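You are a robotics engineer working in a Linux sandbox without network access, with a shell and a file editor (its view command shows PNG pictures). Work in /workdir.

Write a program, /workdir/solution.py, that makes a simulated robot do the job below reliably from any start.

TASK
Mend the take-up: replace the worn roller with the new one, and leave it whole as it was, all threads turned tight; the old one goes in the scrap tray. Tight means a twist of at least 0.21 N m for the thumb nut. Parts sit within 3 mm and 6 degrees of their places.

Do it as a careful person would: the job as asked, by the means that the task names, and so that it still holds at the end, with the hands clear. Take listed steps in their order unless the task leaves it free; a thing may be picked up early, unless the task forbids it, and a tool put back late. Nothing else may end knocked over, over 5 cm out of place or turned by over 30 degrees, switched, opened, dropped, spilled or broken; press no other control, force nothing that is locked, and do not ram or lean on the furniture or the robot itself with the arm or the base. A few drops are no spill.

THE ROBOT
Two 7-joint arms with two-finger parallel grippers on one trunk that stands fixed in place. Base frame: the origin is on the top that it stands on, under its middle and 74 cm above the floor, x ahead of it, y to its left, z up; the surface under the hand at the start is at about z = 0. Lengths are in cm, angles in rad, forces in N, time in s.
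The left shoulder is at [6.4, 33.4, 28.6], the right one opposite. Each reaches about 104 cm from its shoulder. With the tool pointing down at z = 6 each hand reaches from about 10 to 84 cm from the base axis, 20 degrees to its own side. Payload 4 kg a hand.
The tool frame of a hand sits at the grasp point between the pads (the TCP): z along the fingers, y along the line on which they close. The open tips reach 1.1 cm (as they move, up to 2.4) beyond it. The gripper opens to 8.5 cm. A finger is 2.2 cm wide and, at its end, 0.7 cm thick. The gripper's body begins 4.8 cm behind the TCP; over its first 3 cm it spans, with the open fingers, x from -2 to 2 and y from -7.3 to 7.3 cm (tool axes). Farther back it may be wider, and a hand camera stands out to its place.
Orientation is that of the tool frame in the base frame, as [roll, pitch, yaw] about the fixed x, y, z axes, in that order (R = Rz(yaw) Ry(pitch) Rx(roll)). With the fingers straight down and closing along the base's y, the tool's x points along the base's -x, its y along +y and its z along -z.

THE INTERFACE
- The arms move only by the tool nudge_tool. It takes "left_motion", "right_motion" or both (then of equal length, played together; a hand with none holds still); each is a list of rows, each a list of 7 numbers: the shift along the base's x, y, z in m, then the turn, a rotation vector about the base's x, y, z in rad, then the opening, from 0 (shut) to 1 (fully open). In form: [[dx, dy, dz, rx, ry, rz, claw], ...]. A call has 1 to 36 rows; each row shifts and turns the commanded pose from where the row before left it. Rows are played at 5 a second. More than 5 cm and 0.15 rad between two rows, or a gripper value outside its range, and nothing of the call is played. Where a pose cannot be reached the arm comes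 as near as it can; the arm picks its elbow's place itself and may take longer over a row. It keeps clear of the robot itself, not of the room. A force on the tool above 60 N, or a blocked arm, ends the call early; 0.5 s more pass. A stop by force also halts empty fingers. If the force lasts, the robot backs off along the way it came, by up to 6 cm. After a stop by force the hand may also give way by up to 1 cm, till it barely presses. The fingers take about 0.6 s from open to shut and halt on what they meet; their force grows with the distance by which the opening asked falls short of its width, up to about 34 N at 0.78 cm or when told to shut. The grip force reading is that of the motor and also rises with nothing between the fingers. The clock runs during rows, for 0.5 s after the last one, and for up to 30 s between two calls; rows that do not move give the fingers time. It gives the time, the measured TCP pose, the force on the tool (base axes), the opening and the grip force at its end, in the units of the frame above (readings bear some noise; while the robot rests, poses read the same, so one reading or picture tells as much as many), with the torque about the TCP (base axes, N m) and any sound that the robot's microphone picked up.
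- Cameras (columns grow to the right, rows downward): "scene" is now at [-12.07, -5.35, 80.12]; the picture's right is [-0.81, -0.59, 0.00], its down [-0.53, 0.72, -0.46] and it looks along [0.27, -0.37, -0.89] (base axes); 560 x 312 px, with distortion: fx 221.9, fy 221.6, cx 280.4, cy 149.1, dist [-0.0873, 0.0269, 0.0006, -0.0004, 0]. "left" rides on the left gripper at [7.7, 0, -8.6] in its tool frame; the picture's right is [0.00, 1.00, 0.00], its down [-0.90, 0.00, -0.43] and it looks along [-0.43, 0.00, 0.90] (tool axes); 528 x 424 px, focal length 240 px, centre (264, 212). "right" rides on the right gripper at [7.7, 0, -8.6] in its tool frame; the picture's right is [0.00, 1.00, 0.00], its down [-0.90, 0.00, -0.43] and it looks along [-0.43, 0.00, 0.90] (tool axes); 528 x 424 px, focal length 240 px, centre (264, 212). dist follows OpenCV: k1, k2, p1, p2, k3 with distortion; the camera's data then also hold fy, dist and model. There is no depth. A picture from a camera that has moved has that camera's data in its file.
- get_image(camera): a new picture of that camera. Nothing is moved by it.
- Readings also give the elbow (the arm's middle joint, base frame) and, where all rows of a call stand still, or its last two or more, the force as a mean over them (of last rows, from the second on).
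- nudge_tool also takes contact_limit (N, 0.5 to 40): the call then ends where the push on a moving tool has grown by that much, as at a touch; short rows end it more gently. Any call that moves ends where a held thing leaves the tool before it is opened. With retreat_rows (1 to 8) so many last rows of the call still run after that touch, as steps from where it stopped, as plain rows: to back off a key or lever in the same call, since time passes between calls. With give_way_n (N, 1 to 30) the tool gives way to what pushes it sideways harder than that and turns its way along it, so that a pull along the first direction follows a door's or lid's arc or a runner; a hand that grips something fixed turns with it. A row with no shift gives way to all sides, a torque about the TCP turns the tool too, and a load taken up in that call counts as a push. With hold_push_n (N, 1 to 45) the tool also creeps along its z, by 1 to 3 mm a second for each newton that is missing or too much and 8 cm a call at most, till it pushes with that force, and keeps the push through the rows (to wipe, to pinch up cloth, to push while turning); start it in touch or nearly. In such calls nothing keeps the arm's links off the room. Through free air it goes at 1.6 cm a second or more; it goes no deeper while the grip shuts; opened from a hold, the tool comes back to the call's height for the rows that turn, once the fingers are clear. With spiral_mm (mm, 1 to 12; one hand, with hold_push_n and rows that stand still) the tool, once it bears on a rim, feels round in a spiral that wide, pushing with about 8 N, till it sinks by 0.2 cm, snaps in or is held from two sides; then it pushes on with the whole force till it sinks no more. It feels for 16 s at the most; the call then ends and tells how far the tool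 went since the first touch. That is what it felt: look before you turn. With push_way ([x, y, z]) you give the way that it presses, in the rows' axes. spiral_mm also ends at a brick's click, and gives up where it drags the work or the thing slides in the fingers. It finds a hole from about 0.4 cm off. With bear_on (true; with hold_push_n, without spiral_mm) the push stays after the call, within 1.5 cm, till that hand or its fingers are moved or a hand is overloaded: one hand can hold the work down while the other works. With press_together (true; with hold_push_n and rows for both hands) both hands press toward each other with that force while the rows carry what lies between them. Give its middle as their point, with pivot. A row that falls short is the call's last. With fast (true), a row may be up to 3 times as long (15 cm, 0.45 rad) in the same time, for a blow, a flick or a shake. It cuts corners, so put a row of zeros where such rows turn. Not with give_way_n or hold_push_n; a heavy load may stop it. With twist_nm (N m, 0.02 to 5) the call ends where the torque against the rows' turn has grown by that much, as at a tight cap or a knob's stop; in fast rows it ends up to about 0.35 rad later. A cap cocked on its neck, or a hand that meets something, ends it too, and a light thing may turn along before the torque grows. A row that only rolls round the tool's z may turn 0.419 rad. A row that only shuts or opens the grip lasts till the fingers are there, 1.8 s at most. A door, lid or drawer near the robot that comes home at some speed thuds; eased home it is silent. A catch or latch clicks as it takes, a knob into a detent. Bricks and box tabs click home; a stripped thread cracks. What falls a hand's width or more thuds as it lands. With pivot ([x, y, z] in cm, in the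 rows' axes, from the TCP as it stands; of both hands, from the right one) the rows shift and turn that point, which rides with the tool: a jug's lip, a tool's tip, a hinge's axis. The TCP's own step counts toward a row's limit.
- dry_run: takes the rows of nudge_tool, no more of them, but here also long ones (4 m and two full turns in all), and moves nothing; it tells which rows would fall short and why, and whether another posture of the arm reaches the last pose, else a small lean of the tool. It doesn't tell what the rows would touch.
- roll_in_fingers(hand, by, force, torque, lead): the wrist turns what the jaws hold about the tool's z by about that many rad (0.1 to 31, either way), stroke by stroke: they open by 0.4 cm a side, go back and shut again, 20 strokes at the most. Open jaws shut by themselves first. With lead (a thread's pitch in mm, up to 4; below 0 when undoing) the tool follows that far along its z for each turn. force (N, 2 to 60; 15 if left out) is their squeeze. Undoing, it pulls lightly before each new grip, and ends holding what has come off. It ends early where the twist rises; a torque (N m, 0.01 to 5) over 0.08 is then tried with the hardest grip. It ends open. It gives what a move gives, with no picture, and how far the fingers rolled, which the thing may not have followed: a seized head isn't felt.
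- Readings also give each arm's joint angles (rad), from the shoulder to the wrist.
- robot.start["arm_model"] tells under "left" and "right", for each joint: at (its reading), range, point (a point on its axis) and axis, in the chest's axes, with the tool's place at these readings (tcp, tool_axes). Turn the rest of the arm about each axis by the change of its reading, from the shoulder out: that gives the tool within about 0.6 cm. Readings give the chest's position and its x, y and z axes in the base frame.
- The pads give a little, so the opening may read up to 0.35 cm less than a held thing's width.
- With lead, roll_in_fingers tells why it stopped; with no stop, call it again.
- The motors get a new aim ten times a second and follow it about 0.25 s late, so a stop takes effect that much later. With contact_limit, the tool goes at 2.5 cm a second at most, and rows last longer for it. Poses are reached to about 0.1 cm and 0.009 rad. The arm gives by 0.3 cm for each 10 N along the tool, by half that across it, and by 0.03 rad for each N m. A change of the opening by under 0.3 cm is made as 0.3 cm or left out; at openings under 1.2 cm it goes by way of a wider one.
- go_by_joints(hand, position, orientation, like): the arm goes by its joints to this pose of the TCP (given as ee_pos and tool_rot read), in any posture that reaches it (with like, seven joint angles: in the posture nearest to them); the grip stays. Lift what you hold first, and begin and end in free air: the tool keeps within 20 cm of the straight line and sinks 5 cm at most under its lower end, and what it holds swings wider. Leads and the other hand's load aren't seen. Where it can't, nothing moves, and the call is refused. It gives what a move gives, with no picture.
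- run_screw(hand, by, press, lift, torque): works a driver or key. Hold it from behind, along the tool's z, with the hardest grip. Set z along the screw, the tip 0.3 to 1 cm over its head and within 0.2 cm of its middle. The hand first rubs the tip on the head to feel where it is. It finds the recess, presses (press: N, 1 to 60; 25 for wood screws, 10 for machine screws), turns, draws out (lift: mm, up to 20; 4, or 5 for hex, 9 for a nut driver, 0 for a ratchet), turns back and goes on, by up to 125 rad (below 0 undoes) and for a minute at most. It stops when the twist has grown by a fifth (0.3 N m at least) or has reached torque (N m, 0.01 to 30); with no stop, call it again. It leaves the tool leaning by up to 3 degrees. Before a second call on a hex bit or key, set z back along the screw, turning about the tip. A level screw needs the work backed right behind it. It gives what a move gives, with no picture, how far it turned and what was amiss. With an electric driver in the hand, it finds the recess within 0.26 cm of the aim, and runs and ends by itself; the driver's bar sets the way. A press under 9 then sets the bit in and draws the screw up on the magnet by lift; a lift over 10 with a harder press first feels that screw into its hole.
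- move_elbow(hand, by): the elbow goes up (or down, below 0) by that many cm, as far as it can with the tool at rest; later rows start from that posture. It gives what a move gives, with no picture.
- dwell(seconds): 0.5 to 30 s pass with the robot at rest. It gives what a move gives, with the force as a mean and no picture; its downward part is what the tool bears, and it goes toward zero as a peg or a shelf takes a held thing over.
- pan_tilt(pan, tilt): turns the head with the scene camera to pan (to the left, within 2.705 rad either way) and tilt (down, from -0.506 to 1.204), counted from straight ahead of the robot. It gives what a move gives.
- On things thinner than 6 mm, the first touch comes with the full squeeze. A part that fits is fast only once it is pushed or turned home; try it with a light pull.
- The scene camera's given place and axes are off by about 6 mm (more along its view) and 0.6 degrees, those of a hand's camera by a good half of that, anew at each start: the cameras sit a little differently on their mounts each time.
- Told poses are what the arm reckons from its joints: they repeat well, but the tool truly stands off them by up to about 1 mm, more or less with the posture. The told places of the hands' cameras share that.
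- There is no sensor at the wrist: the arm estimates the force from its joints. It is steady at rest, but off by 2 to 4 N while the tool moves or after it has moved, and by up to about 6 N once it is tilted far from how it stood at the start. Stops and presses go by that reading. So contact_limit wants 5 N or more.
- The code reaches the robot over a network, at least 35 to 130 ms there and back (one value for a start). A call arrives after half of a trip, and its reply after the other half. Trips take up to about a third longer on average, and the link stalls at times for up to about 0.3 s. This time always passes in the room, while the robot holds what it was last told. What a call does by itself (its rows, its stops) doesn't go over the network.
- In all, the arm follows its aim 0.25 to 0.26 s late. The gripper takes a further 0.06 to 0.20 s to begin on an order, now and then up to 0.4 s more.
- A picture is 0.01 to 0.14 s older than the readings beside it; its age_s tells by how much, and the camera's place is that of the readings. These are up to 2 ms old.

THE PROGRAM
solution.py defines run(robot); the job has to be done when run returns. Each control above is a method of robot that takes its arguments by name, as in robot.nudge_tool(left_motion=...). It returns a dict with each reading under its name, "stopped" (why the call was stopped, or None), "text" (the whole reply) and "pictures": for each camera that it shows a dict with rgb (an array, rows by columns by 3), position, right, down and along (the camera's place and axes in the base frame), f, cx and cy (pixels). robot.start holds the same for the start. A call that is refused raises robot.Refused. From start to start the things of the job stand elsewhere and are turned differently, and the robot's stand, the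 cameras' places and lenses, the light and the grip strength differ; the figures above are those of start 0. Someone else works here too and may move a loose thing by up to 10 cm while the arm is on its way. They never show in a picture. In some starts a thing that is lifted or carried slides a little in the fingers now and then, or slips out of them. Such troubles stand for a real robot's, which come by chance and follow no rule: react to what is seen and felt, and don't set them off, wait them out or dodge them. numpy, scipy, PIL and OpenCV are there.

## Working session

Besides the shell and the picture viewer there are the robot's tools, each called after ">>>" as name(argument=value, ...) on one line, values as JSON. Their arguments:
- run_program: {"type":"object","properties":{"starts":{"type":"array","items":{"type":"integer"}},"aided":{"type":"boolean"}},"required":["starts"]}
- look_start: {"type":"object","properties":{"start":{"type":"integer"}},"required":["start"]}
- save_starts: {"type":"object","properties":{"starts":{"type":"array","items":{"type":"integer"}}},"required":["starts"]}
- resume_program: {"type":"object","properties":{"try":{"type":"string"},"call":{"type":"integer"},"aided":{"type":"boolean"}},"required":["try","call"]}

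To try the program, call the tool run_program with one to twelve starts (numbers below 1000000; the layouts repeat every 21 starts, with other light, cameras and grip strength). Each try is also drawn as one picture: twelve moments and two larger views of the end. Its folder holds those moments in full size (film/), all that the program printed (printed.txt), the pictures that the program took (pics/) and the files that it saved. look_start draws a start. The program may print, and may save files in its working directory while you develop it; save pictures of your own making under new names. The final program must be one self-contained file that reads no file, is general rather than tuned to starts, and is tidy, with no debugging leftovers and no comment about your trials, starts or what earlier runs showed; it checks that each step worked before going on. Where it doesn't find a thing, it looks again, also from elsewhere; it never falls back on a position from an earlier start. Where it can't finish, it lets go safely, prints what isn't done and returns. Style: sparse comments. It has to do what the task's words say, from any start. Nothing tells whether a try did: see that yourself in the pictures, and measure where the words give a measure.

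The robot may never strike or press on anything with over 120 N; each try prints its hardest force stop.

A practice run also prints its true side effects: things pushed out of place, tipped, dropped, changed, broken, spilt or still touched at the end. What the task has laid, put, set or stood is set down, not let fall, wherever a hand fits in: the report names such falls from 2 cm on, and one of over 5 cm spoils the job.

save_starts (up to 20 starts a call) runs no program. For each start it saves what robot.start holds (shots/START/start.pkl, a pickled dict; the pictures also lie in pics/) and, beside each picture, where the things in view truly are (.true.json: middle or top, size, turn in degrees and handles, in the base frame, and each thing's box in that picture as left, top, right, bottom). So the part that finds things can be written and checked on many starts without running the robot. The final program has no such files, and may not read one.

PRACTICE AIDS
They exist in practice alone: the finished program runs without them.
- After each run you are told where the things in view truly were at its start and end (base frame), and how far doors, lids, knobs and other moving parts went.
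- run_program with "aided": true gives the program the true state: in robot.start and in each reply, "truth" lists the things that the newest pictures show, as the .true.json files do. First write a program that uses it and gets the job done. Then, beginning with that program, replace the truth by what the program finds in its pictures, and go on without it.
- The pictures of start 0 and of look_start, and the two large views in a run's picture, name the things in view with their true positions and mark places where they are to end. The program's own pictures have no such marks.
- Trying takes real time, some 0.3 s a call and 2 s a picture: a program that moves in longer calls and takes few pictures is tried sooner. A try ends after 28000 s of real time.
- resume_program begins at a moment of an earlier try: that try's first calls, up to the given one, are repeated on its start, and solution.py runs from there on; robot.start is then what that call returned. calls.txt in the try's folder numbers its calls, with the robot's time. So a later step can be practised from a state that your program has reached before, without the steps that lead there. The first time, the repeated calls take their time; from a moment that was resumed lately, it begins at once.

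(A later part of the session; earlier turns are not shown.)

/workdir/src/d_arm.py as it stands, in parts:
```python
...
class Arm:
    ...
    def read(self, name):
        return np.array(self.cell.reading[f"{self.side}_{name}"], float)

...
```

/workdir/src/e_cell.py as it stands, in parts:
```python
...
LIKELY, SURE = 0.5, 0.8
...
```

```bash
cd /workdir && cat src/e_cell.py
```

```text
# ---------------------------------------------------------------- knowing where things are

# How far a pose may be from where it is expected: shifts, then turns.
ON_BENCH = np.array([0.6, 0.6, 0.1, 0.004, 0.004, 0.06])
IN_FRAME = np.array([0.15, 0.15, 0.3, 0.03, 0.03, 0.03])
IN_HAND = np.array([0.35, 0.1, 0.3, 0.03, 0.08, 0.02])
CAMERA_MOUNT = np.array([0.35, 0.35, 0.5, 0.008, 0.008, 0.008])
LIKELY, SURE = 0.5, 0.8
GROUND = np.insert(np.dstack(np.meshgrid(*[np.arange(-80.0, 81)] * 2)), 2, 0, axis=2)


class Cell:
    """The robot, the things round it, and the looking that keeps track of them."""

    def __init__(self, robot):
        self.robot, self.reading = robot, robot.start
        self.arms = [Arm(self, "left"), Arm(self, "right")]
        self.fixtures = [(shape, np.eye(4)) for shape in [mast_shape()] + [arm.column for arm in self.arms]]
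        self.wall = []
        self.frame, self.tray = Thing("take-up", frame_shape()), Thing("scrap tray", tray_shape())
        self.leaflet = Thing("leaflet", leaflet_shape(), period=2 * np.pi)
        self.worn, self.new = roller("worn roller", "brown", 3.7), roller("new roller", "blue", 3.7)
        self.steel, self.bar = roller("steel roller", "shiny", 7.9), bridge_bar()
        self.nuts = [thumb_nut("first thumb nut", -1), thumb_nut("second thumb nut", 1)]
        self.parts = [self.new, self.worn, self.steel, self.bar, *self.nuts]
        self.things = [self.leaflet, self.frame, self.tray, *self.parts]
        for part in self.parts[1:]:
            part.T, part.holder = part.seat, self.frame
        self.bench_votes = np.zeros(GROUND.shape[:2], np.float32)
        self.rng = np.random.default_rng(0)

    def call(self, control, **arguments):
        self.reading = getattr(self.robot, control)(**arguments)
        return self.reading

    def other(self, arm):
        return self.arms[arm is self.arms[0]]

    def placed(self, *skip):
        """Shape and pose of each thing whose place is known."""
        known = [t for t in self.things if t.T is not None and (t.holder is not self.frame or self.frame.T is not None)]
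        return [(t.shape, t.where) for t in known if t not in skip]

    def obstacles(self, arm, *skip, at_rest=False):
        return self.fixtures + self.wall + [(self.other(arm).body(at_rest), np.eye(4))] + self.placed(arm.load, *skip)

    def whole(self):
        """The take-up with the parts that are in it, as one thing."""
        members = [(part.shape, part.T) for part in self.parts if part.holder is self.frame]
        return Thing(self.frame.name, joined([(self.frame.shape, np.eye(4))] + members))

    def screens(self, thing):
        inside = [part for part in self.parts if part.holder is thing]
        return self.placed(thing, *inside)

    # ---- pictures

    def develop(self, picture, arm):
        hands = [(gripper_shape(round(a.width, 1)), a.tool) if a is arm else (a.body(), np.eye(4)) for a in self.arms]
        return Shot(picture, self.fixtures + hands, arm.camera_fix if arm else np.eye(4))

    def shoot(self, arm=None):
        self.call("dwell", seconds=0.5)
        camera = arm.side if arm else "scene"
        return self.develop(self.robot.get_image(camera=camera)["pictures"][camera], arm)

    def glance(self, point):
        """A picture from the head, turned toward a point."""
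        x, y, z = np.r_[point[:2], 0] - self.robot.start["pictures"]["scene"]["position"]
        self.call("pan_tilt", pan=float(np.clip(np.arctan2(y, x), -2.7, 2.7)),
                  tilt=float(min(np.arctan2(-z, np.hypot(x, y)), 1.2)))
        return self.shoot()

    def views(self, arm, point, distance):
        """Clear tool poses, one for each heading, that show a point well above the fingers."""
        yaws = np.arange(0, 2 * np.pi, np.pi / 8)
        options = [(yaw, pitch, ahead) for pitch in (0, -0.25, 0.25, -0.5) for ahead in (0.15, -0.1, 0.4) for yaw in yaws]
        T = np.array([tool_pose(point, yaw, pitch) @ pose((ahead * distance - 4, 0, -distance))
                      for yaw, pitch, ahead in options])
        obstacles = self.obstacles(arm, at_rest=True)
        good = (arm.posture(T)[2] > 1) & (arm.clearance(T, obstacles, FULL_OPENING) > 2.5)
        best = {}
        for (yaw, *_), tool in zip(itertools.compress(options, good), T[good]):
            eye = carry(tool, np.array([7.7, 0, -8.6]))
            if all(shape.depth(carry(inv(at), eye), carry(inv(at), point[None])).min() > 0.8 for shape, at in obstacles):
                best.setdefault(yaw, tool)
        return list(best.values())

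    def take_turn(self, arm):
        """Make room for an arm by sending the other one to its rest."""
        other = self.other(arm)
        if gap(other.tool, other.rest) > 3 and not other.go(other.rest):
            raise Setback(f"the {other.side} arm cannot get out of the way")

    def look_at(self, point, distance):
        """A picture of a point from whichever hand can get a view of it."""
        for arm in sorted(self.arms, key=lambda a: gap(a.tool, pose(point)) + 30 * (gap(a.tool, a.rest) < 3)):
            views = self.views(arm, point, distance)
            views.sort(key=lambda T: np.linalg.norm(rotvec(inv(arm.tool) @ T)) + self.rng.uniform(0, 2))
            if views:
                self.take_turn(arm)
                arm.set_opening(FULL_OPENING)
                if any(arm.go(view) for view in views[:4]):
                    return self.shoot(arm)
        return None

    def map_bench(self, shots):
        for shot in shots:
            uv, depth = shot.project(GROUND)
            seen = shot.shows(uv, depth, cv2.erode(shot.depths(self.placed()), np.ones((3, 3))))
            self.bench_votes += np.minimum(sample(shot.signs["bench"], uv), 0.6) * seen

    def bench_margins(self):
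        """How far each place is from the end of what was seen as bench or lies between things on it."""
        feet = np.vstack([carry(T, shape.corners) for shape, T in self.fixtures + self.placed()])
        sides = ConvexHull(feet[feet[:, 2] < 1, :2]).equations
        between_things = (GROUND[..., :2] @ sides[:, :2].T + sides[:, 2]).max(-1) < 1
        bench = np.uint8(between_things | (cv2.medianBlur(self.bench_votes, 5) > 0.2))
        pieces = cv2.connectedComponents(cv2.morphologyEx(bench, cv2.MORPH_OPEN, np.ones((7, 7))))[1]
        return cv2.distanceTransform(np.uint8(pieces == np.median(pieces[between_things])), cv2.DIST_L2, 5)

    # ---- finding things

    def fit(self, shape, guess, shot, screens, spread, axes=np.eye(4), spin=0.0, tries=5):
        """The likeness and pose of the best fit from a guess and from poses round it."""
        best, middle = (0.0, guess), pose(guess[:3, 3], rotvec(axes))
        for i in range(tries):
            off = self.rng.normal(0, spread) * (i > 0)
            start = middle @ pose(off[:3], off[3:]) @ inv(middle) @ guess @ flat(0, 0, 0, spin * i)
            T = refine(shape, start, [shot], screens, spread, axes=axes)[0]
            best = max(best, (shot.likeness(shape, T, screens), T), key=lambda b: b[0])
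            if best[0] > SURE and (i >= 2 or not spin):
                break
        return best

    def track(self, thing, shot):
        """Bring a thing's pose up to date; False if the picture does not show it near there."""
        held = isinstance(thing.holder, Arm)
        spread = IN_HAND if held else IN_FRAME if thing.holder else ON_BENCH
        likeness, T = self.fit(thing.shape, thing.where, shot, self.placed(thing), spread,
                               thing.holder.tool if held else np.eye(4), np.pi / 12 * (thing in self.nuts))
        if likeness > LIKELY:
            thing.put(T, thing.holder)
        return likeness > LIKELY

    def spot(self, thing, shots, around, radius):
        """Search pictures for a thing that rests on the bench."""
        model, screens, finds = self.whole() if thing is self.frame else thing, self.screens(thing), []
        for shot in shots:
            for score, guess in shot.candidates(model, screens, around, radius):
                likeness, T = self.fit(model.shape, guess, shot, screens, ON_BENCH * (1, 1, 2, 1, 1, 1.5),
                                       spin=np.pi / 12 * (thing in self.nuts), tries=3)
                finds += [(likeness * score, T)] * (likeness > LIKELY)
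                if likeness > SURE:
                    break
        if not finds:
            return False
        T = max(finds, key=lambda f: f[0])[1]
        if thing.T is not None and thing.period == np.pi and abs(wrap(heading(T) - heading(thing.where))) > np.pi / 2:
            T = T @ flat(0, 0, 0, np.pi)
        thing.put(T)
        return True

    def find(self, thing, shots=(), hands=True):
        """Search these pictures for a thing, then look wherever it could still be hidden."""
        known = thing.T is not None
        around, radius = (thing.where[:3, 3], 30) if known else (np.array([22.0, 0, 0]), 62)
        steps = np.arange(-radius, radius + 1, 4.0)
        unseen = corners(around[0] + steps, around[1] + steps, (2,))
        unseen = unseen[np.linalg.norm((unseen - around)[:, :2], axis=1) < radius]
        for shape, T in self.fixtures + self.wall + self.screens(thing):
            unseen = unseen[shape.distance(carry(inv(T), unseen), 2) > 1]
        pending = list(shots)
        for attempt in range(14):
            if pending and self.spot(thing, pending, around, radius):
                return
            for shot in pending:
                uv, depth = shot.project(unseen)
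                margin = np.ones((5, 5))
                sharp = thing.size * shot.f > 18 * depth
                unseen = unseen[~(sharp & shot.shows(uv, depth, cv2.erode(shot.depths(self.screens(thing)), margin)))]
            if not len(unseen):
                break
            near = np.linalg.norm(unseen[:, None] - unseen, axis=2) < 10
            focus = around if known or self.frame.T is None else self.frame.T[:3, 3]
            best = (near.sum(1) ** 0.5 * np.exp(-np.linalg.norm(unseen - focus, axis=1) / (0.3 * radius))).argmax()
            shot = self.look_at(unseen[best], 18 + thing.size) if hands else self.glance(unseen[best])
            pending, unseen = [shot] * bool(shot), unseen[np.linalg.norm(unseen - unseen[best], axis=1) > 5]
        raise Trouble(f"the {thing.name} is nowhere to be seen")

    def confirm(self, thing, shot):
        """True if a thing is still about where it was; if not, it is found anew."""
        before = thing.where
        if not self.track(thing, shot):
            self.find(thing, [shot])
        return gap(before, thing.where) < 1.5 and np.linalg.norm(rotvec(inv(before) @ thing.where)[:2]) < 0.2

    def calibrate(self, arm):
        """Learn how a hand's camera sits on its mount from views round the take-up."""
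        model, shots, yaws = self.whole(), [], []
        self.take_turn(arm)
        for _ in range(4):
            views = self.views(arm, carry(self.frame.T, 7 * UP), 15)
            views = [T for T in views if all(abs(wrap(heading(T) - yaw)) > 1.1 for yaw in yaws)]
            views.sort(key=lambda T: 9 * (1 + T[2, 2]) + 0.2 * abs(wrap(heading(T) - heading(arm.tool))))
            if not any(arm.go(view) for view in views[:4]):
                break
            shot = self.shoot(arm)
            if not self.spot(self.frame, [shot], self.frame.T[:3, 3], 4):
                self.find(self.frame, [shot])
                raise Setback("the take-up is not where it was")
            shots.append(shot)
            yaws.append(heading(arm.tool))
        if len(shots) < 2:
            raise Setback("there is no good view of the take-up")
        level = flat(*self.frame.T[:2, 3], 0, heading(self.frame.T))
        T, fix = refine(model.shape, level, shots, self.screens(self.frame), (1, 1, 0.03, 0.001, 0.001, 0.1),
                        (12, 9, 6, 4, 3, 2, 2), camera_spread=CAMERA_MOUNT)
        self.frame.T, arm.camera_fix = T, arm.camera_fix @ fix
        for shot in shots:
            shot.camera = shot.camera @ fix
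        if min(shot.likeness(model.shape, T, self.screens(self.frame)) for shot in shots) < LIKELY:
            raise Setback("the views of the take-up do not agree")
        self.map_bench(shots)

    def survey(self):
        pictures = self.robot.start["pictures"]
        shots = [self.develop(pictures["scene"], None)] + [self.develop(pictures[a.side], a) for a in self.arms]
        self.find(self.leaflet, shots, hands=False)
        self.wall = self.wall_behind(self.leaflet)
        self.find(self.frame, shots, hands=False)
        for arm in self.arms:
            arm.rest = self.resting_pose(arm)
        self.find(self.tray, shots)
        self.find(self.new, shots)
        self.map_bench(shots)

    def wall_behind(self, leaflet):
        """Nothing is known to be free behind the leaflet, but for the room the hands start in."""
        balls = hand_balls(FULL_OPENING)
        hands = max((carry(inv(leaflet.T) @ a.tool, balls[:, :3])[:, 1] + balls[:, 3]).max() for a in self.arms)
        back, top = leaflet.shape.high[1:]
        return [(Shape([box((-150, 150), (back - 2, 60), (0, top - 2), drawn=False),
                        box((-150, 150), (max(back, hands + 1), 60), (0, 150), drawn=False)]), leaflet.T)]

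    def resting_pose(self, arm):
        """A pose high up near the arm's start, well clear of the take-up and of the other arm."""
        start = arm.tool
        steps = np.arange(-16, 17, 4)
        T = np.array([tool_pose((x, y, 38), yaw) for x in start[0, 3] + steps for y in start[1, 3] + steps
                      for yaw in np.arange(0, 2 * np.pi, np.pi / 6)])
        room = np.minimum(arm.posture(T)[2], arm.clearance(T, self.obstacles(arm), FULL_OPENING))
        apart = np.linalg.norm(T[:, :2, 3] - self.frame.T[:2, 3], axis=1)
        outward = (T[:, :2, 0] * unit(T[:, :2, 3] - arm.shoulder[:2])).sum(1)
        return T[(5 * np.minimum(room, 4) + 0.2 * np.minimum(apart, 45) + outward).argmax()]
```

```bash
cd /workdir && cat src/f_job.py
```

```text
# ---------------------------------------------------------------- the job

TIGHT, ENOUGH = 0.36, 0.27


class Goal:
    """Poses where a part may go: in a base thing's frame, or on the bare bench."""

    def __init__(self, poses, base=None, costs=0.0):
        self.poses, self.base = np.array(poses).reshape(-1, 4, 4), base
        self.costs = np.zeros(len(self.poses)) + costs

    @property
    def where(self):
        return self.poses if self.base is None else self.base.T @ self.poses


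class Job(Cell):
    worker = None

    # ---- choosing arms, grasps and places

    def stand_off(self, part, base):
        """How far the open hand backs away from a part to look at it."""
        return 8.0 if base is not self.frame else max(8.0, 16.5 - part.seat[2, 3])

    def effort(self, arm, part, tools, base):
        """How awkward it is to hold a part at each of these tool poses; inf where it cannot be done."""
        back = pose(-UP * self.stand_off(part, base))
        cost = 6 * np.arccos(np.clip(-tools[:, 2, 2], -1, 1)) + 6 * np.abs(tools[:, 2, 1])
        good = (tools[:, 2, 2] < -0.55) & (np.abs(tools[:, 2, 1]) < 0.45)
        slack = np.minimum(arm.posture(tools[good])[2], arm.posture(tools[good] @ back)[2])
        cost[good] += 0.4 * np.maximum(3 - slack, 0)
        good[good] = slack > 0
        lifted = [p for p in self.parts if base is self.frame and p.holder is base and p.T[2, 3] > part.seat[2, 3] + 2]
        obstacles = self.obstacles(arm, part, *lifted, at_rest=True)
        floor = 0.4 if base is self.tray else 0.0
        good[good] = arm.clearance(tools[good], [], part.width) > floor + 0.15
        room = np.minimum(*[arm.clearance(T[good], obstacles, part.width + 2.2, table=False)
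                            for T in (tools, tools @ back)])
        cost[good] += 1.5 * np.maximum(2.5 - room, 0)
        good[good] = room > (0.3 if base else 0.8)
        return np.where(good, cost, np.inf)

    def least_effort(self, arm, part, places, holds):
        return np.min([np.full(len(places), np.inf)] + [self.effort(arm, part, places @ G, None) for G in holds], 0)

    def free_places(self, part, attitudes=None):
        """Bare places on the bench, the near and roomy ones at the least cost."""
        margins = self.bench_margins()
        places = GROUND[::2, ::2][margins[::2, ::2] > 4]
        booked = [(p.shape, p.booked) for p in self.parts if p.booked is not None and p is not part]
        others = self.fixtures + self.wall + self.placed(part) + booked

        def room(points):
            cell = np.clip(np.rint(points - GROUND[0, 0]).astype(int), 0, len(GROUND) - 1)
            edge = margins[cell[..., 1], cell[..., 0]] - 1
            return np.min([edge] + [shape.distance(carry(inv(T), points), 7) for shape, T in others], 0)

        places = places[(room(places + UP) > 4) & (np.linalg.norm(places - self.frame.T[:3, 3], axis=1) < 42)]
        turns = [flat(0, 0, 0, yaw) @ rest for rest in attitudes or part.attitudes[:1]
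                 for yaw in np.arange(0, 2 * np.pi, np.pi / 6)]
        T = np.tile(turns, (len(places), 1, 1))
        T[:, :3, 3] += np.repeat(places, len(turns), 0)
        outline = part.bulk[part.bulk[:, 2] == part.bulk[:, 2].min()] * (1, 1, 0)
        free = room(np.einsum("nij,mj->nmi", T[:, :3, :3], outline) + T[:, None, :3, 3]).min(1)
        way = np.linalg.norm(T[:, :2, 3] - part.where[:2, 3], axis=1)
        return Goal(T[free > 2.5], costs=(0.12 * way + 0.7 * np.maximum(5 - free, 0))[free > 2.5])

    def best_grasps(self, arm, part, where, base, count):
        cost = self.effort(arm, part, where @ part.grasps, base) + 2 * part.grasp_costs
        return [(part.grasps[i], cost[i]) for i in np.argsort(cost)[:count] if cost[i] < np.inf]

    def moves(self, part, goal, count):
        """For each of the goal's poses the easiest way there in one go: cost, arm and grasp."""
        cost, ways = np.full(len(goal.poses), np.inf), np.empty(len(goal.poses), object)
        for arm in self.arms:
            if arm is self.worker or goal.base is not self.frame and part.holder is not self.frame:
                for grasp, first in self.best_grasps(arm, part, part.where, part.holder, count):
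                    total = first + goal.costs + 3 * (arm is not self.worker)
                    useful = total < cost
                    total[useful] += self.effort(arm, part, goal.where[useful] @ grasp, goal.base)
                    for i in np.flatnonzero(total < cost):
                        cost[i], ways[i] = total[i], (arm, grasp)
        return cost, ways

    def plan(self, part, goal):
        """Arm, grasp and goal of the next move: straight there, or to a place for changing the grasp."""
        cost, ways = self.moves(part, goal, 8 if len(goal.poses) > 100 else 60)
        if cost.min(initial=np.inf) > 14:
            stops = self.free_places(part, part.attitudes)
            first, first_ways = self.moves(part, stops, 10)
            onward = np.full(len(first), np.inf)
            for arm in [self.worker] if goal.base is self.frame else self.arms:
                for where in goal.where[np.argsort(goal.costs)[:3]]:
                    for grasp, last in self.best_grasps(arm, part, where, goal.base, 6):
                        open_ = first + last < (first + onward).min(initial=np.inf)
                        onward[open_] = np.minimum(
                            onward[open_], last + self.effort(arm, part, stops.poses[open_] @ grasp, None))
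            if (first + onward).min(initial=np.inf) < cost.min(initial=np.inf) - 4:
                cost, ways, goal = first + onward, first_ways, stops
        if cost.min(initial=np.inf) == np.inf:
            raise Trouble(f"no arm can take the {part.name} where it has to go")
        return *ways[cost.argmin()], Goal(goal.poses[cost.argmin()], goal.base)

    def book_places(self):
        """Share out the bench beforehand, the choosiest parts first."""
        for part in (self.worn, self.bar, self.steel, *self.nuts):
            places = self.free_places(part)
            holds = [grasp for grasp, _ in self.best_grasps(self.worker, part, part.where, self.frame, 4)]
            cost = places.costs + self.least_effort(self.worker, part, places.poses, holds)
            if part is self.worn:
                good = cost < np.inf
                cost[good] += self.least_effort(self.other(self.worker), part, places.poses[good],
                                                part.grasps[part.grasp_costs == 0][::2])
            if cost.min(initial=np.inf) < np.inf:
                part.booked = places.poses[cost.argmin()]

    # ---- picking up and setting down

    def back_off(self, arm, by):
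        arm.slide(arm.tool @ pose(-by * UP), 1.5)

    def approach(self, arm, part, grasp):
        """Bring the open hand over a part and check that the part is there."""
        self.take_turn(arm)
        arm.set_opening(part.width + 2.2)
        back = pose(-UP * self.stand_off(part, part.holder))
        if not arm.go(part.where @ grasp @ back, then=part.where @ grasp):
            part.grasp_costs = part.grasp_costs + 4 * (np.abs(part.grasps - grasp).max((1, 2)) < 0.3)
            raise Setback(f"the {arm.side} arm cannot get at the {part.name}")
        shot, planned = self.shoot(arm), part.where
        if part.holder is self.frame and not self.confirm(self.frame, shot) or not self.confirm(part, shot):
            raise Setback(f"the {part.name} is not where it was")
        if part in self.nuts:
            grasp = inv(part.where) @ pose(part.where[:3, 3] - planned[:3, 3]) @ planned @ grasp
        tool = part.where @ grasp
        arm.slide(tool @ pose(-3.5 * UP), 1.5)
        arm.settle(tool @ pose(-3.5 * UP), 0.08)
        arm.slide(tool, 0.4, contact_limit=7)
        if gap(arm.tool, tool) > 0.4:
            self.back_off(arm, self.stand_off(part, part.holder) - gap(arm.tool, tool))
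            raise Setback(f"the fingers met something on their way to the {part.name}")

    def grip(self, arm, part):
        arm.set_opening(0)
        if abs(arm.width - part.width) > 0.45:
            arm.set_opening(part.width + 2.2)
            self.back_off(arm, self.stand_off(part, part.holder))
            raise Setback(f"the fingers missed the {part.name}")

    def lift(self, arm, part):
        """Lift the gripped part clear; False, with the fingers open again, if it holds fast."""
        base, start, where = part.holder, arm.tool, part.where
        top = STUD_TOP + 1.5 - part.shape.low[2] if base is self.frame else where[2, 3] + (4.5 if base else 2.5)
        part.put(where, arm)
        part.T[1, 3], arm.load = 0, part
        limit = 6 if part in self.nuts else 14
        if arm.slide(raised(start, 0.9), 0.15, contact_limit=limit) and \
                arm.slide(raised(start, top - where[2, 3]), 0.5, contact_limit=limit + 4):
            return True
        arm.slide(start, 0.3, contact_limit=10)
        arm.load = None
        part.put(where, base)
        arm.set_opening(part.width + 2.2)
        return False

    def aim(self, arm, part, goal):
        """Look at the held part and at what it goes into; returns the tool pose that puts it there."""
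        shot = self.shoot(arm)
        if not self.track(part, shot):
            likeness, T = self.fit(part.shape, part.where, shot, self.placed(part), 3 * IN_HAND, arm.tool, tries=20)
            if likeness > LIKELY:
                part.put(T, arm)
        if goal.base and not self.track(goal.base, shot):
            if not self.spot(goal.base, [shot], goal.base.T[:3, 3], 14):
                raise Setback(f"the {goal.base.name} is not where it was")
        where = goal.where[0]
        if part in self.nuts:
            where = min((where @ flat(0, 0, 0, a) for a in np.radians(np.arange(360))),
                        key=lambda T: np.linalg.norm(rotvec(inv(T @ inv(part.T)) @ arm.tool)))
        return where @ inv(part.T)

    def set_down(self, arm, part, goal):
        """Carry the held part to its goal and lower it there until it rests."""
        seated = goal.base is self.frame
        height = goal.where[0][2, 3]
        over = STUD_TOP + 1.5 - part.shape.low[2] - height if seated else 5.0 if goal.base else 2.5
        tool = goal.where[0] @ inv(part.T)
        for _ in range(3):
            if not arm.go(raised(tool, over), then=tool):
                raise Setback(f"the {arm.side} arm cannot bring the {part.name} to its place")
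            tool, before = self.aim(arm, part, goal), tool
            if gap(tool, before) < 1.5:
                break
        if self.effort(arm, part, tool[None], goal.base)[0] == np.inf and goal.base:
            raise Setback(f"the {part.name} sits badly in the fingers")
        over = part.entry + 0.5 - height if seated else 0.8
        for attempt in range(8 if seated else 1):
            arm.slide(raised(tool, over), 1.0, contact_limit=10)
            if seated:
                tool = self.aim(arm, part, goal)
                tool[:2, 3] += 0.05 * np.sqrt(attempt) * np.array([np.cos(2.4 * attempt), np.sin(2.4 * attempt)])
                arm.settle(raised(tool, over))
            if self.lower(arm, part, tool):
                return
        arm.slide(raised(arm.tool, 3), 1.0)
        raise Setback(f"the {part.name} did not go down into its place")

    def lower(self, arm, part, tool):
        """Lower until the part bears; True if it got as far as it should."""
        for limit in (6, 9):
            left = arm.tool[2, 3] - tool[2, 3]
            rows = np.r_[[-0.4] * int(max(left - 0.4, 0) / 0.4), [-0.12] * 10]
            if limit == 6 and left > 2:
                rows = np.r_[[-0.2] * 8, rows[4:]]
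            arm.play([[0, 0, z / 100, 0, 0, 0, arm.claw] for z in rows], contact_limit=limit)
            if arm.tool[2, 3] - tool[2, 3] < 0.3:
                return True
        return False

    def release(self, arm, part, base):
        """Open, back away and check that the part stays."""
        arm.let_go()
        arm.set_opening(part.width + 1.6)
        part.put(part.where, base)
        self.back_off(arm, self.stand_off(part, base))
        shot = self.shoot(arm)
        if base is self.frame:
            self.confirm(self.frame, shot)
        if not self.confirm(part, shot):
            raise Setback(f"the {part.name} did not stay where it was put")

    def recover(self, part):
        """After a setback: empty the hands, and find the part again."""
        for arm in self.arms:
            if arm.load:
                self.put_aside(arm)
        for arm in self.arms:
            if gap(arm.tool, part.where) < 8:
                arm.set_opening(part.width + 2.2)
                self.back_off(arm, 8)
        arm = min(self.arms, key=lambda a: gap(a.tool, part.where))
        self.confirm(part, self.shoot(arm))

    def put_aside(self, arm):
        part = arm.load
        places = self.free_places(part, part.attitudes)
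        cost = places.costs + self.effort(arm, part, places.poses @ inv(part.T), None)
        self.set_down(arm, part, Goal(places.poses[cost.argmin()]))
        self.release(arm, part, None)

    def move(self, part, target):
        """Bring a part to the goal that `target` gives, whatever happens to it on the way."""
        for _ in range(10):
            try:
                goal = target(part)
                arm, grasp, stop = self.plan(part, goal)
                self.approach(arm, part, grasp)
                self.grip(arm, part)
                if not self.lift(arm, part):
                    self.back_off(arm, self.stand_off(part, part.holder))
                    if part in self.nuts and part.holder is self.frame:
                        self.unscrew(part, 1)
                    continue
                self.set_down(arm, part, stop)
                self.release(arm, part, stop.base)
                if stop.base is goal.base:
                    part.booked = None
                    return
            except Setback as setback:
                print(f"Trying again: {setback}.")
                self.recover(part)
        raise Trouble(f"the {part.name} could not be brought to its place")

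    def in_tray(self, part):
        shifts = (0, -1, 1)
        poses = [flat(x, y, 0.4, yaw) @ part.attitudes[0] for x in (0, -1.5, 1.5) for y in (0,) for yaw in (0, np.pi)]
        return Goal(poses, self.tray, [np.linalg.norm(T[:2, 3]) for T in poses])

    def in_frame(self, part):
        if part in self.nuts:
            return Goal([raised(part.seat, THREAD) @ flat(0, 0, 0, a) for a in np.arange(0, 2 * np.pi, np.pi / 6)],
                        self.frame)
        return Goal([part.seat, part.seat @ flat(0, 0, 0, np.pi)], self.frame, (0, 0 if part is self.new else 3))

    # ---- turning the nuts

    def take_nut(self, nut, sense):
        """Put the open fingers round a nut on its stud; returns the stroke that they can turn it by."""
        arm, step = self.worker, np.pi / 8
        yaws = np.arange(16) * step
        grasps = np.array([inv(nut.where) @ tool_pose(nut.where[:3, 3] + 1.7 * UP, yaw) for yaw in yaws])
        cost = self.effort(arm, nut, nut.where @ grasps, self.frame)
        for count in (8, 6, 4, 3, 2):
            worst = np.max([np.roll(cost, -sense * i) for i in range(count + 1)], 0)
            if worst.min() < (1.5 if count > 4 else np.inf):
                self.approach(arm, nut, grasps[worst.argmin()])
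                return count * step
        raise Trouble(f"there is no room to turn the {nut.name}")

    def turning(self, angle, rise, claw, step=np.pi / 8):
        count = int(np.ceil(abs(angle) / step - 1e-6))
        heights = np.diff(np.linspace(0, rise, count + 1).round(2)) / 100
        return [[0, 0, z, 0, 0, angle / count, claw] for z in heights]

    def unscrew(self, nut, turns=6):
        arm = self.worker
        stroke, opened = self.take_nut(nut, 1), (nut.width + 1.2) / FULL_OPENING
        for _ in range(int(np.ceil(2 * np.pi * turns / stroke - 1e-6))):
            rise = float(np.clip(nut.seat[2, 3] + THREAD - nut.T[2, 3], 0, PITCH * stroke / (2 * np.pi)))
            self.grip(arm, nut)
            arm.play(self.turning(stroke, rise, 0) + arm.still())
            arm.play(self.turning(1e-9, 0, opened) + self.turning(-stroke, 0, opened))
            nut.T = raised(nut.T, rise)
        self.back_off(arm, 8)

    def tighten(self, nut):
        arm = self.worker
        stroke, opened = self.take_nut(nut, -1), (nut.width + 1.2) / FULL_OPENING
        for i in range(int(2 * np.pi * 9 / stroke)):
            sink = PITCH * stroke / (2 * np.pi)
            self.grip(arm, nut)
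            start, slack = arm.tool, arm.read("wrist_torque")[2]
            near = i * stroke > 2 * np.pi * 4
            arm.play(self.turning(-stroke, -sink, 0, 0.12 if near else np.pi / 8), twist_nm=TIGHT)
            twist = arm.read("wrist_torque")[2] - slack
            print("  stroke", i, round(twist, 2), round(slack, 2), arm.read("contact_force"), arm.tool[2, 3], self.reading["stopped"])
            arm.set_opening(nut.width + 1.2)
            if twist > ENOUGH:
                nut.T = nut.seat
                self.back_off(arm, 8)
                return
            turned = (heading(start) - heading(arm.tool) + 0.2) % (2 * np.pi) - 0.2
            arm.play(self.turning(turned, 0, opened))
        raise Trouble(f"the {nut.name} does not get tight")

    # ---- from start to end

    def retry(self, action, *arguments):
        for _ in range(3):
            try:
                return action(*arguments)
            except Setback as setback:
                print(f"Trying again: {setback}.")
        return action(*arguments)

    def prepare(self):
        self.survey()
        self.worker = max(self.arms, key=lambda arm: np.linalg.norm((arm.shoulder - self.frame.T[:3, 3])[:2]))
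        self.retry(self.calibrate, self.worker)
        self.book_places()

    def take_off(self, nut):
        self.retry(self.unscrew, nut)
        self.move(nut, self.free_places)

    def put_on(self, nut):
        self.move(nut, self.in_frame)
        self.retry(self.tighten, nut)

    def steps(self):
        yield "find the things", self.prepare
        for nut in self.nuts:
            yield f"take off the {nut.name}", functools.partial(self.take_off, nut)
        for part in (self.bar, self.steel):
            yield f"take out the {part.name}", functools.partial(self.move, part, self.free_places)
        yield "put the worn roller in the scrap tray", functools.partial(self.move, self.worn, self.in_tray)
        for part in (self.new, self.steel, self.bar):
            yield f"put in the {part.name}", functools.partial(self.move, part, self.in_frame)
        for nut in self.nuts:
            yield f"screw the {nut.name} on tight", functools.partial(self.put_on, nut)

    def stand_down(self):
        for arm in self.arms:
            arm.go(arm.rest)


def run(robot):
    job = Job(robot)
    steps = list(job.steps())
    try:
        while steps:
            steps[0][1]()
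            steps.pop(0)
        print("The take-up is mended.")
    except (Trouble, robot.Refused) as trouble:
        print(f"Stopped: {trouble}. Not done: {'; '.join(name for name, _ in steps)}.")
    job.stand_down()
```

```bash
cd /workdir && cat dev/debug.py dev/build.sh dev/offline.py dev/t_plan.py
```

```text
# ---- practice logging
import time as _time
_LOG = open("log.txt", "w")
_J = [None]
_TRUTH = [[]]
_print = print
def log(*a):
    _LOG.write("%6.1f " % _J[0].reading["time_s"] + " ".join(str(x) for x in a) + "\n"); _LOG.flush()
def print(*a):
    log("PRINT", *a)
    if not str(a[0]).startswith(" "): _print("%.0f" % _J[0].reading["time_s"], *a)
def _r(v, n=2): return np.round(v, n).tolist()
def _err(t):
    key = {"take-up": "take-up frame", "leaflet": "take-up leaflet"}.get(t.name, "thumb nut" if "nut" in t.name else t.name)
    W = t.where
    c = [o for o in _TRUTH[0] if o["name"] == key and "centre" in o]
    if not c: return "at %s" % _r(W[:3, 3])
    o = min(c, key=lambda o: np.linalg.norm(np.array(o["centre"])[:2] - W[:2, 3]))
    d = W[:3, 3] - o["centre"]
    if not isinstance(t, Part): d[2] = W[2, 3]
    return "at %s err %s yaw %.1f tilt %.1f/%s" % (_r(W[:3, 3], 1), _r(d), np.degrees(wrap(heading(W) - np.radians(o["yaw"]), t.period)), np.degrees(np.arccos(min(1, W[2, 2]))), o.get("tilt"))
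def _wrap(cls, name, after=None, before=None):
    f = getattr(cls, name)
    def g(self, *a, **k):
        if before: before(self, *a, **k)
        r = f(self, *a, **k)
        if after: after(self, r, *a, **k)
        return r
    setattr(cls, name, g)
_L = [0]
class _Spy:
    def __init__(s, r): s._r = r; s.start = r.start; s.Refused = r.Refused; _TRUTH[0] = r.start.get("truth", []); s.n = 0
    def __getattr__(s, k):
        f = getattr(s._r, k)
        def g(**a):
            r = f(**a); s.n += 1
            if k == "get_image": _TRUTH[0] = r.get("truth", []); log("pic", s.n, a["camera"])
            elif k == "dry_run":
                if "every row is in reach" not in r["text"]: log("dry", r["text"][:200].replace("\n", " "))
            else:
                extra = [l for l in r["text"].split("\n") if not l.startswith(("left", "right", "chest", "head", "time_s", "stopped", "stops so"))]
                if r["stopped"] or extra or "out of reach" in r["text"]: log("call", s.n, (r["stopped"] or "")[:95], extra)
            return r
        return g
_init = Job.__init__
def _new_init(self, robot):
    _J[0] = self; _init(self, _Spy(robot))
Job.__init__ = _new_init
_wrap(Cell, "fit", lambda s, r, *a, **k: _L.__setitem__(0, r[0]))
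_wrap(Cell, "track", lambda s, r, t, shot: log(" track", t.name, r, "L%.2f" % _L[0], _err(t), "rel %s" % _r(np.r_[t.T[:3, 3], rotvec(t.T) * (t.holder is s.frame)]) if t.holder else ""))
_wrap(Cell, "spot", lambda s, r, t, *a: log(" spot", t.name, r, "L%.2f" % _L[0], _err(t) if r else ""))
_wrap(Cell, "calibrate", lambda s, r, arm: log("calibrated", _r(arm.camera_fix[:3, 3]), _r(np.degrees(rotvec(arm.camera_fix))), _err(s.frame)))
_wrap(Job, "plan", lambda s, r, p, g: log("PLAN call", s.robot.n, p.name, r[0].side, "tilt", _r(np.degrees(np.arccos(min(1, -(p.where @ r[1])[2, 2]))), 0), "to", _r(r[2].where[0][:3, 3], 1), r[2].base and r[2].base.name))
_wrap(Job, "lower", lambda s, r, arm, p, tool: log(" lower", r, _r(arm.tool[:3, 3] - tool[:3, 3]), _r(arm.read("contact_force"), 1)))
_wrap(Job, "lift", lambda s, r, arm, p: log(" lift", r, arm.width, arm.read("gripper_force")))
_wrap(Job, "take_nut", lambda s, r, *a: log("NUT call", s.robot.n, "stroke", _r(np.degrees(r), 0)))
_wrap(Arm, "go", lambda s, r, goal, then=None: log(" go", s.side, r, _r(goal[:3, 3], 0), "off %.2f" % gap(s.tool, goal), "elbow", _r(s.read("elbow"), 0)) if not r or gap(s.tool, goal) > 0.3 else None)
#!/bin/bash
cd /workdir; cat src/[a-f]_*.py "$@" > solution.py; python3 -m py_compile solution.py && rm -rf __pycache__
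import json,pickle,glob,os,sys,time
for f in('a_geometry','b_models','c_vision'):
    if os.path.exists(f'/workdir/src/{f}.py'): exec(compile(open(f'/workdir/src/{f}.py').read(),f,'exec'))
MOUNT=np.eye(4); MOUNT[:3,:3]=Rotation.from_matrix(np.array([[0,1,0],[-0.9026,0,-0.4305],[-0.4305,0,0.9026]]).T).as_matrix(); MOUNT[:3,3]=[7.7,0,-8.6]
def picture(path):
    d=json.load(open(path[:-3]+'json')); d['rgb']=cv2.imread(path)[...,::-1].copy(); return d
def campose(d):
    T=np.eye(4); T[:3,:3]=Rotation.from_matrix(np.array([d['right'],d['down'],d['along']]).T).as_matrix(); T[:3,3]=d['position']; return T
def truth(st):
    out={}
    for c in('scene','left','right'):
        for o in json.load(open(f'/workdir/shots/{st}/pics/000_{c}.true.json'))['things']:
            if 'centre' in o: out[o['name']]=flat(*o['centre'][:2],o['centre'][2] if o['name'] in('new roller','bridge bar') else 0,np.radians(o['yaw']))
    out.setdefault('scrap tray',flat(25.8,-31,0,-np.pi/2) if st in(8,19) else flat(47.2,-39,0,-np.pi/4))
    return out
exec(compile(open('/workdir/src/d_arm.py').read(),'d_arm','exec'))
class Fake: pass
def fake_cell(st):
    c=Fake(); c.robot=Fake(); c.robot.start=c.reading=pickle.load(open(f'/workdir/shots/{st}/start.pkl','rb'))
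    c.arms={k:Arm(c,k) for k in('left','right')}; return c
MAST=mast_shape(); I4=np.eye(4)
def start_shots(st):
    c=fake_cell(st); out={}
    for cam,p in c.reading['pictures'].items():
        scr=[(MAST,I4)]+[(a.column,I4) for a in c.arms.values()]+[(gripper_shape(8.5),a.tool) if k==cam else (a.body(),I4) for k,a in c.arms.items()]
        out[cam]=Shot(p,scr,I4); out[cam].rgb=p['rgb']
    return out
def hand_shot(path,width,fix=I4):
    p=picture(path); tool=campose(p)@inv(MOUNT); s=Shot(p,[(gripper_shape(round(width,1)),tool),(MAST,I4)],fix); s.tool=tool; s.rgb=p['rgb']; return s
def overlay(shot,items,sc=2,screens=()):
    im=cv2.resize((np.clip(shot.tone**2-0.02,0,1)*255).astype(np.uint8)[...,::-1].copy(),None,fx=sc,fy=sc,interpolation=cv2.INTER_CUBIC)
    for k,(sh,T) in enumerate(items):
        _,uv,n=shot.edges(sh,T,items[:k]+items[k+1:]+list(screens))
        for q in uv: cv2.circle(im,tuple(np.round(((q+0.5)*sc-0.5)*16).astype(int)),12,[(0,0,255),(255,0,0),(255,0,255),(0,255,255),(255,255,0),(0,255,0)][k%6],-1,cv2.LINE_AA,4)
    return im
def whole_shape():
    return joined([(frame_shape(),I4),(roller_shape('brown'),flat(0,0,3.7)),(roller_shape('shiny'),flat(0,0,7.9)),(bar_shape(),flat(0,0,10.7))]+[(nut_shape(),flat(s*7.5,0,12.4)) for s in(-1,1)])
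for f in('e_cell','f_job'): exec(compile(open(f'/workdir/src/{f}.py').read(),f,'exec'))
def true_job(st):
    r=Fake(); r.start=pickle.load(open(f'/workdir/shots/{st}/start.pkl','rb')); j=Job(r); t=truth(st)
    j.leaflet.T,j.frame.T,j.tray.T,j.new.T=[t[k] for k in('take-up leaflet','take-up frame','scrap tray','new roller')]
    j.wall=j.wall_behind(j.leaflet)
    for a in j.arms: a.rest=j.resting_pose(a)
    j.worker=max(j.arms,key=lambda arm:np.linalg.norm((arm.shoulder-j.frame.T[:3,3])[:2])); return j
exec(open('/workdir/dev/offline.py').read())
for st in map(int,sys.argv[1:]):
    t0=time.time(); j=true_job(st); im=np.full((440,400,3),255,np.uint8); px=lambda P:np.c_[(50-P[:,1])*3.5,(75-P[:,0])*3.5].astype(np.int32)
    j.map_bench(start_shots(st).values()); m=j.bench_margins(); im[cv2.remap(m,*np.float32(np.meshgrid(np.arange(400),np.arange(440))[::-1]*np.array(-1/3.5)+np.array([75+80,50+80])[:,None,None]),cv2.INTER_NEAREST)>0]=(200,230,200)
    def draw(sh,T,col): cv2.polylines(im,[cv2.convexHull(px(carry(T,sh.corners[carry(T,sh.corners)[:,2]<15])))],True,col,1)
    for sh,T in j.fixtures+j.placed(*j.parts[1:]): draw(sh,T,(0,0,0))
    for a in j.arms: p=px(carry(a.rest,np.array([[0,0,0],[8,0,0.]]))); cv2.arrowedLine(im,tuple(p[0]),tuple(p[1]),(150,150,150),2)
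    j.book_places(); line=f'{st} '+''.join('B' if p.booked is not None else '-' for p in j.parts[1:])
    seq=[(j.nuts[0],j.free_places),(j.nuts[1],j.free_places),(j.bar,j.free_places),(j.steel,j.free_places),(j.worn,j.in_tray),(j.new,j.in_frame),(j.steel,j.in_frame),(j.bar,j.in_frame),(j.nuts[0],j.in_frame),(j.nuts[1],j.in_frame)]
    tilt=lambda T:round(np.degrees(np.arccos(-T[2,2]+1e-12-2e-12)))
    try:
      for part,tg in seq:
        for k in range(3):
            g=tg(part); arm,G,stop=j.plan(part,g); a=part.where@G; part.put(stop.where[0],stop.base); b=part.where@G
            line+=f' {part.name[:3]}{arm.side[0].upper()}{tilt(a)}/{tilt(b)}'
            if stop.base is not j.frame:
                draw(part.shape,part.where,{'wor':(0,80,160),'new':(255,0,0),'bri':(0,200,220),'ste':(120,120,120)}.get(part.name[:3],(255,0,255)))
            if stop.base is g.base: part.booked=None; break
    except Trouble as e: line+=' FAIL '+str(e)
    cv2.putText(im,str(st),(5,20),0,0.7,(0,0,255),2); cv2.imwrite(f'/tmp/plan{st}.png',im[:400]); print(line,'%.0fs'%(time.time()-t0))
```

```bash
cd /workdir && dev/build.sh dev/debug.py && wc -l solution.py
```

```text
1480 solution.py
```

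>>> run_program(starts=[0], aided=true)

```text
start 0: the program crashed; ended at 0 s after 0 calls; force stops 0; side effects: none; picture: runs/016_start0/film.png
truly, at the start (base frame, cm): take-up frame middle [11.8, -16.6, 6.5], turned -62.0 degrees; new roller middle [35.6, -47.1, 2.1], turned -80.0 degrees; steel roller middle [11.8, -16.6, 7.9], turned -62.0 degrees; bridge bar middle [11.8, -16.6, 10.7], turned -62.0 degrees; thumb nut middle [8.3, -10.0, 12.4], turned -62.0 degrees; thumb nut middle [15.2, -23.3, 12.4], turned -62.0 degrees; worn roller middle [11.8, -16.6, 3.7], turned -62.0 degrees; scrap tray top [47.2, -39.0, 0.4], turned -45.0 degrees; take-up leaflet middle [46.7, -7.3, 13.3], turned -41.0 degrees; scrap tray middle [47.2, -39.0, 1.4], turned -45.0 degrees
truly, at the end (base frame, cm): take-up frame middle [11.8, -16.6, 6.5], turned -62.0 degrees; new roller middle [35.6, -47.1, 2.1], turned -80.0 degrees; steel roller middle [11.8, -16.6, 7.9], turned -62.0 degrees; bridge bar middle [11.8, -16.6, 10.7], turned -62.0 degrees; thumb nut middle [8.3, -10.0, 12.4], turned -62.0 degrees; thumb nut middle [15.2, -23.3, 12.4], turned -62.0 degrees; worn roller middle [11.8, -16.6, 3.7], turned -62.0 degrees; scrap tray top [47.2, -39.0, 0.4], turned -45.0 degrees; take-up leaflet middle [46.7, -7.3, 13.3], turned -41.0 degrees; scrap tray middle [47.2, -39.0, 1.4], turned -45.0 degrees
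Traceback (most recent call last):
  File "solution.py", line 1416, in run
    steps[0][1]()
    ~~~~~~~~~~~^^
  File "solution.py", line 1381, in prepare
    self.survey()
    ~~~~~~~~~~~^^
  File "solution.py", line 1004, in survey
    self.find(self.leaflet, shots, hands=False)
    ~~~~~~~~~^^^^^^^^^^^^^^^^^^^^^^^^^^^^^^^^^^
  File "solution.py", line 950, in find
    if pending and self.spot(thing, pending, around, radius):
                   ~~~~~~~~~^^^^^^^^^^^^^^^^^^^^^^^^^^^^^^^^
  File "solution.py", line 1449, in g
    r = f(self, *a, **k)
  File "solution.py", line 928, in spot
    finds += [(likeness * score, T)] * (likeness > LIKELY)
             ~~~~~~~~~~~~~~~~~~~~~~~~^~~~~~~~~~~~~~~~~~~~~
TypeError: can't multiply sequence by non-int of type 'numpy.bool'
```

```bash
cd /workdir && python3 - <<'E'
import re
p='src/e_cell.py'; s=open(p).read()
s=s.replace("""                finds += [(likeness * score, T)] * (likeness > LIKELY)
""","""                if likeness > LIKELY:
                    finds.append((likeness * score, T))
""")
s=s.replace("pending, unseen = [shot] * bool(shot), unseen","pending, unseen = [shot] if shot else [], unseen")
open(p,'w').write(s)
E
dev/build.sh dev/debug.py
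```

```text
(no output)
```

>>> run_program(starts=[0], aided=true)

```text
start 0: the program ran to its end; ended at 63 s after 48 calls; force stops 0; side effects: none; picture: runs/017_start0/film.png
truly, at the start (base frame, cm): take-up frame middle [11.8, -16.6, 6.5], turned -62.0 degrees; new roller middle [35.6, -47.1, 2.1], turned -80.0 degrees; steel roller middle [11.8, -16.6, 7.9], turned -62.0 degrees; bridge bar middle [11.8, -16.6, 10.7], turned -62.0 degrees; thumb nut middle [8.3, -10.0, 12.4], turned -62.0 degrees; thumb nut middle [15.2, -23.3, 12.4], turned -62.0 degrees; worn roller middle [11.8, -16.6, 3.7], turned -62.0 degrees; scrap tray top [47.2, -39.0, 0.4], turned -45.0 degrees; take-up leaflet middle [46.7, -7.3, 13.3], turned -41.0 degrees; scrap tray middle [47.2, -39.0, 1.4], turned -45.0 degrees
truly, at the end (base frame, cm): take-up frame middle [11.8, -16.6, 6.5], turned -62.0 degrees; new roller middle [35.6, -47.1, 2.1], turned -80.0 degrees; steel roller middle [11.8, -16.6, 7.9], turned -62.0 degrees; bridge bar middle [11.8, -16.6, 10.7], turned -62.0 degrees; thumb nut middle [8.3, -10.0, 12.4], turned -62.0 degrees; thumb nut middle [15.2, -23.3, 12.4], turned -62.0 degrees; worn roller middle [11.8, -16.6, 3.7], turned -62.0 degrees; scrap tray top [47.2, -39.0, 0.4], turned -45.0 degrees; take-up leaflet middle [46.7, -7.3, 13.3], turned -41.0 degrees; scrap tray middle [47.2, -39.0, 1.4], turned -45.0 degrees
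54 Trying again: the left arm cannot get at the first thumb nut.
56 Trying again: the left arm cannot get at the first thumb nut.
57 Trying again: the left arm cannot get at the first thumb nut.
59 Stopped: the left arm cannot get at the first thumb nut. Not done: take off the first thumb nut; take off the second thumb nut; take out the bridge bar; take out the steel roller; put the worn roller in the scrap tray; put in the new roller; put in the steel roller; put in the bridge bar; screw the first thumb nut on tight; screw the second thumb nut on tight.
```

```bash
cd /workdir && cat runs/017_start0/log.txt | cut -c1-260
```

```text
   0.0  spot leaflet True L0.96 at [46.7, -6.7, 0.1] err [0.03, 0.62, 0.12] yaw -0.1 tilt 0.0/0
   0.0  spot take-up True L0.80 at [11.3, -16.6, -0.1] err [-0.5, -0.04, -0.11] yaw -0.5 tilt 0.5/0
   0.0  spot scrap tray True L0.00 at [46.6, -38.7, 0.0] err [-0.62, 0.26, 0.01] yaw 0.8 tilt 0.1/0
   0.0  spot new roller True L0.94 at [35.5, -46.7, 2.0] err [-0.06, 0.44, -0.15] yaw 0.1 tilt 0.0/0
  33.1 pic 6 left
  33.1  spot take-up True L0.80 at [11.6, -16.7, 0.3] err [-0.18, -0.1, 0.25] yaw -0.4 tilt 0.2/0
  38.3 pic 10 left
  38.3  spot take-up True L0.76 at [11.9, -16.8, 0.2] err [0.09, -0.19, 0.24] yaw -0.5 tilt 0.1/0
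  43.5 pic 14 left
  43.5  spot take-up True L0.86 at [12.1, -16.6, 0.3] err [0.32, -0.05, 0.28] yaw -0.5 tilt 0.2/0
  48.5 pic 18 left
  48.5  spot take-up True L0.81 at [12.0, -16.4, 0.2] err [0.21, 0.21, 0.25] yaw -0.5 tilt 0.3/0
  48.5 calibrated [0.05, 0.01, 0.33] [-0.13, 0.14, 0.15] at [11.9, -16.6, -0.0] err [0.05, 0.02, -0.0] yaw -0.6 tilt 0.0/0
  54.4 dry left hand would fall short: row 4 (row 4: the arm would meet the other arm; short by 3.9 cm and 0.0 rad; no clear posture reaches the last pose from here; it does with the tool turned by [-0.262, 0.0,
  54.4 dry left hand would fall short: row 5 (row 5: the arm would meet the other arm; short by 3.9 cm and 0.0 rad; no clear posture reaches the last pose from here; it does with the tool turned by [-0.262, 0.0,
  54.4 dry left hand would fall short: row 7 (row 7: the arm would meet the other arm; short by 3.9 cm and 0.0 rad; no clear posture reaches the last pose from here; it does with the tool turned by [-0.262, 0.0,
  54.4 dry left hand would fall short: row 7 (row 7: the arm would meet the other arm; short by 3.9 cm and 0.0 rad; no clear posture reaches the last pose from here; it does with the tool turned by [-0.262, 0.0,
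  54.4 dry left hand would fall short: row 6 (row 6: the arm would meet the other arm; short by 3.9 cm and 0.0 rad; no clear posture reaches the last pose from here; it does with the tool turned by [-0.262, 0.0,
  54.4 dry left hand would fall short: row 7 (row 7: the arm would meet the other arm; short by 3.9 cm and 0.0 rad; no clear posture reaches the last pose from here; it does with the tool turned by [-0.262, 0.0,
  54.4  go left False [15.0, -23.0, 22.0] off 7.66 elbow [-2.0, 10.0, 63.0]
  54.4 PRINT Trying again: the left arm cannot get at the first thumb nut.
  55.8 dry left hand would fall short: row 4 (row 4: the arm would meet the other arm; short by 3.9 cm and 0.0 rad; no clear posture reaches the last pose from here; it does with the tool turned by [-0.262, 0.0,
  55.8 dry left hand would fall short: row 5 (row 5: the arm would meet the other arm; short by 3.9 cm and 0.0 rad; no clear posture reaches the last pose from here; it does with the tool turned by [-0.262, 0.0,
  55.8 dry left hand would fall short: row 7 (row 7: the arm would meet the other arm; short by 3.9 cm and 0.0 rad; no clear posture reaches the last pose from here; it does with the tool turned by [-0.262, 0.0,
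  55.8 dry left hand would fall short: row 7 (row 7: the arm would meet the other arm; short by 3.9 cm and 0.0 rad; no clear posture reaches the last pose from here; it does with the tool turned by [-0.262, 0.0,
  55.8 dry left hand would fall short: row 6 (row 6: the arm would meet the other arm; short by 3.9 cm and 0.0 rad; no clear posture reaches the last pose from here; it does with the tool turned by [-0.262, 0.0,
  55.8 dry left hand would fall short: row 7 (row 7: the arm would meet the other arm; short by 3.9 cm and 0.0 rad; no clear posture reaches the last pose from here; it does with the tool turned by [-0.262, 0.0,
  55.8  go left False [15.0, -23.0, 22.0] off 7.66 elbow [-2.0, 10.0, 63.0]
  55.8 PRINT Trying again: the left arm cannot get at the first thumb nut.
  57.2 dry left hand would fall short: row 4 (row 4: the arm would meet the other arm; short by 3.9 cm and 0.0 rad; no clear posture reaches the last pose from here; it does with the tool turned by [-0.262, 0.0,
  57.2 dry left hand would fall short: row 5 (row 5: the arm would meet the other arm; short by 3.9 cm and 0.0 rad; no clear posture reaches the last pose from here; it does with the tool turned by [-0.262, 0.0,
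  57.2 dry left hand would fall short: row 7 (row 7: the arm would meet the other arm; short by 3.9 cm and 0.0 rad; no clear posture reaches the last pose from here; it does with the tool turned by [-0.262, 0.0,
  57.2 dry left hand would fall short: row 7 (row 7: the arm would meet the other arm; short by 3.9 cm and 0.0 rad; no clear posture reaches the last pose from here; it does with the tool turned by [-0.262, 0.0,
  57.2 dry left hand would fall short: row 6 (row 6: the arm would meet the other arm; short by 3.9 cm and 0.0 rad; no clear posture reaches the last pose from here; it does with the tool turned by [-0.262, 0.0,
  57.2 dry left hand would fall short: row 7 (row 7: the arm would meet the other arm; short by 3.9 cm and 0.0 rad; no clear posture reaches the last pose from here; it does with the tool turned by [-0.262, 0.0,
  57.2  go left False [15.0, -23.0, 22.0] off 7.66 elbow [-2.0, 10.0, 63.0]
  57.2 PRINT Trying again: the left arm cannot get at the first thumb nut.
  58.6 dry left hand would fall short: row 4 (row 4: the arm would meet the other arm; short by 3.9 cm and 0.0 rad; no clear posture reaches the last pose from here; it does with the tool turned by [-0.262, 0.0,
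  58.6 dry left hand would fall short: row 5 (row 5: the arm would meet the other arm; short by 3.9 cm and 0.0 rad; no clear posture reaches the last pose from here; it does with the tool turned by [-0.262, 0.0,
  58.6 dry left hand would fall short: row 7 (row 7: the arm would meet the other arm; short by 3.9 cm and 0.0 rad; no clear posture reaches the last pose from here; it does with the tool turned by [-0.262, 0.0,
  58.6 dry left hand would fall short: row 7 (row 7: the arm would meet the other arm; short by 3.9 cm and 0.0 rad; no clear posture reaches the last pose from here; it does with the tool turned by [-0.262, 0.0,
  58.6 dry left hand would fall short: row 6 (row 6: the arm would meet the other arm; short by 3.9 cm and 0.0 rad; no clear posture reaches the last pose from here; it does with the tool turned by [-0.262, 0.0,
  58.6 dry left hand would fall short: row 7 (row 7: the arm would meet the other arm; short by 3.9 cm and 0.0 rad; no clear posture reaches the last pose from here; it does with the tool turned by [-0.262, 0.0,
  58.6  go left False [15.0, -23.0, 22.0] off 7.66 elbow [-2.0, 10.0, 63.0]
  58.6 PRINT Stopped: the left arm cannot get at the first thumb nut. Not done: take off the first thumb nut; take off the second thumb nut; take out the bridge bar; take out the steel roller; put the worn roller in the scrap tray; put in the new roller; put i
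```

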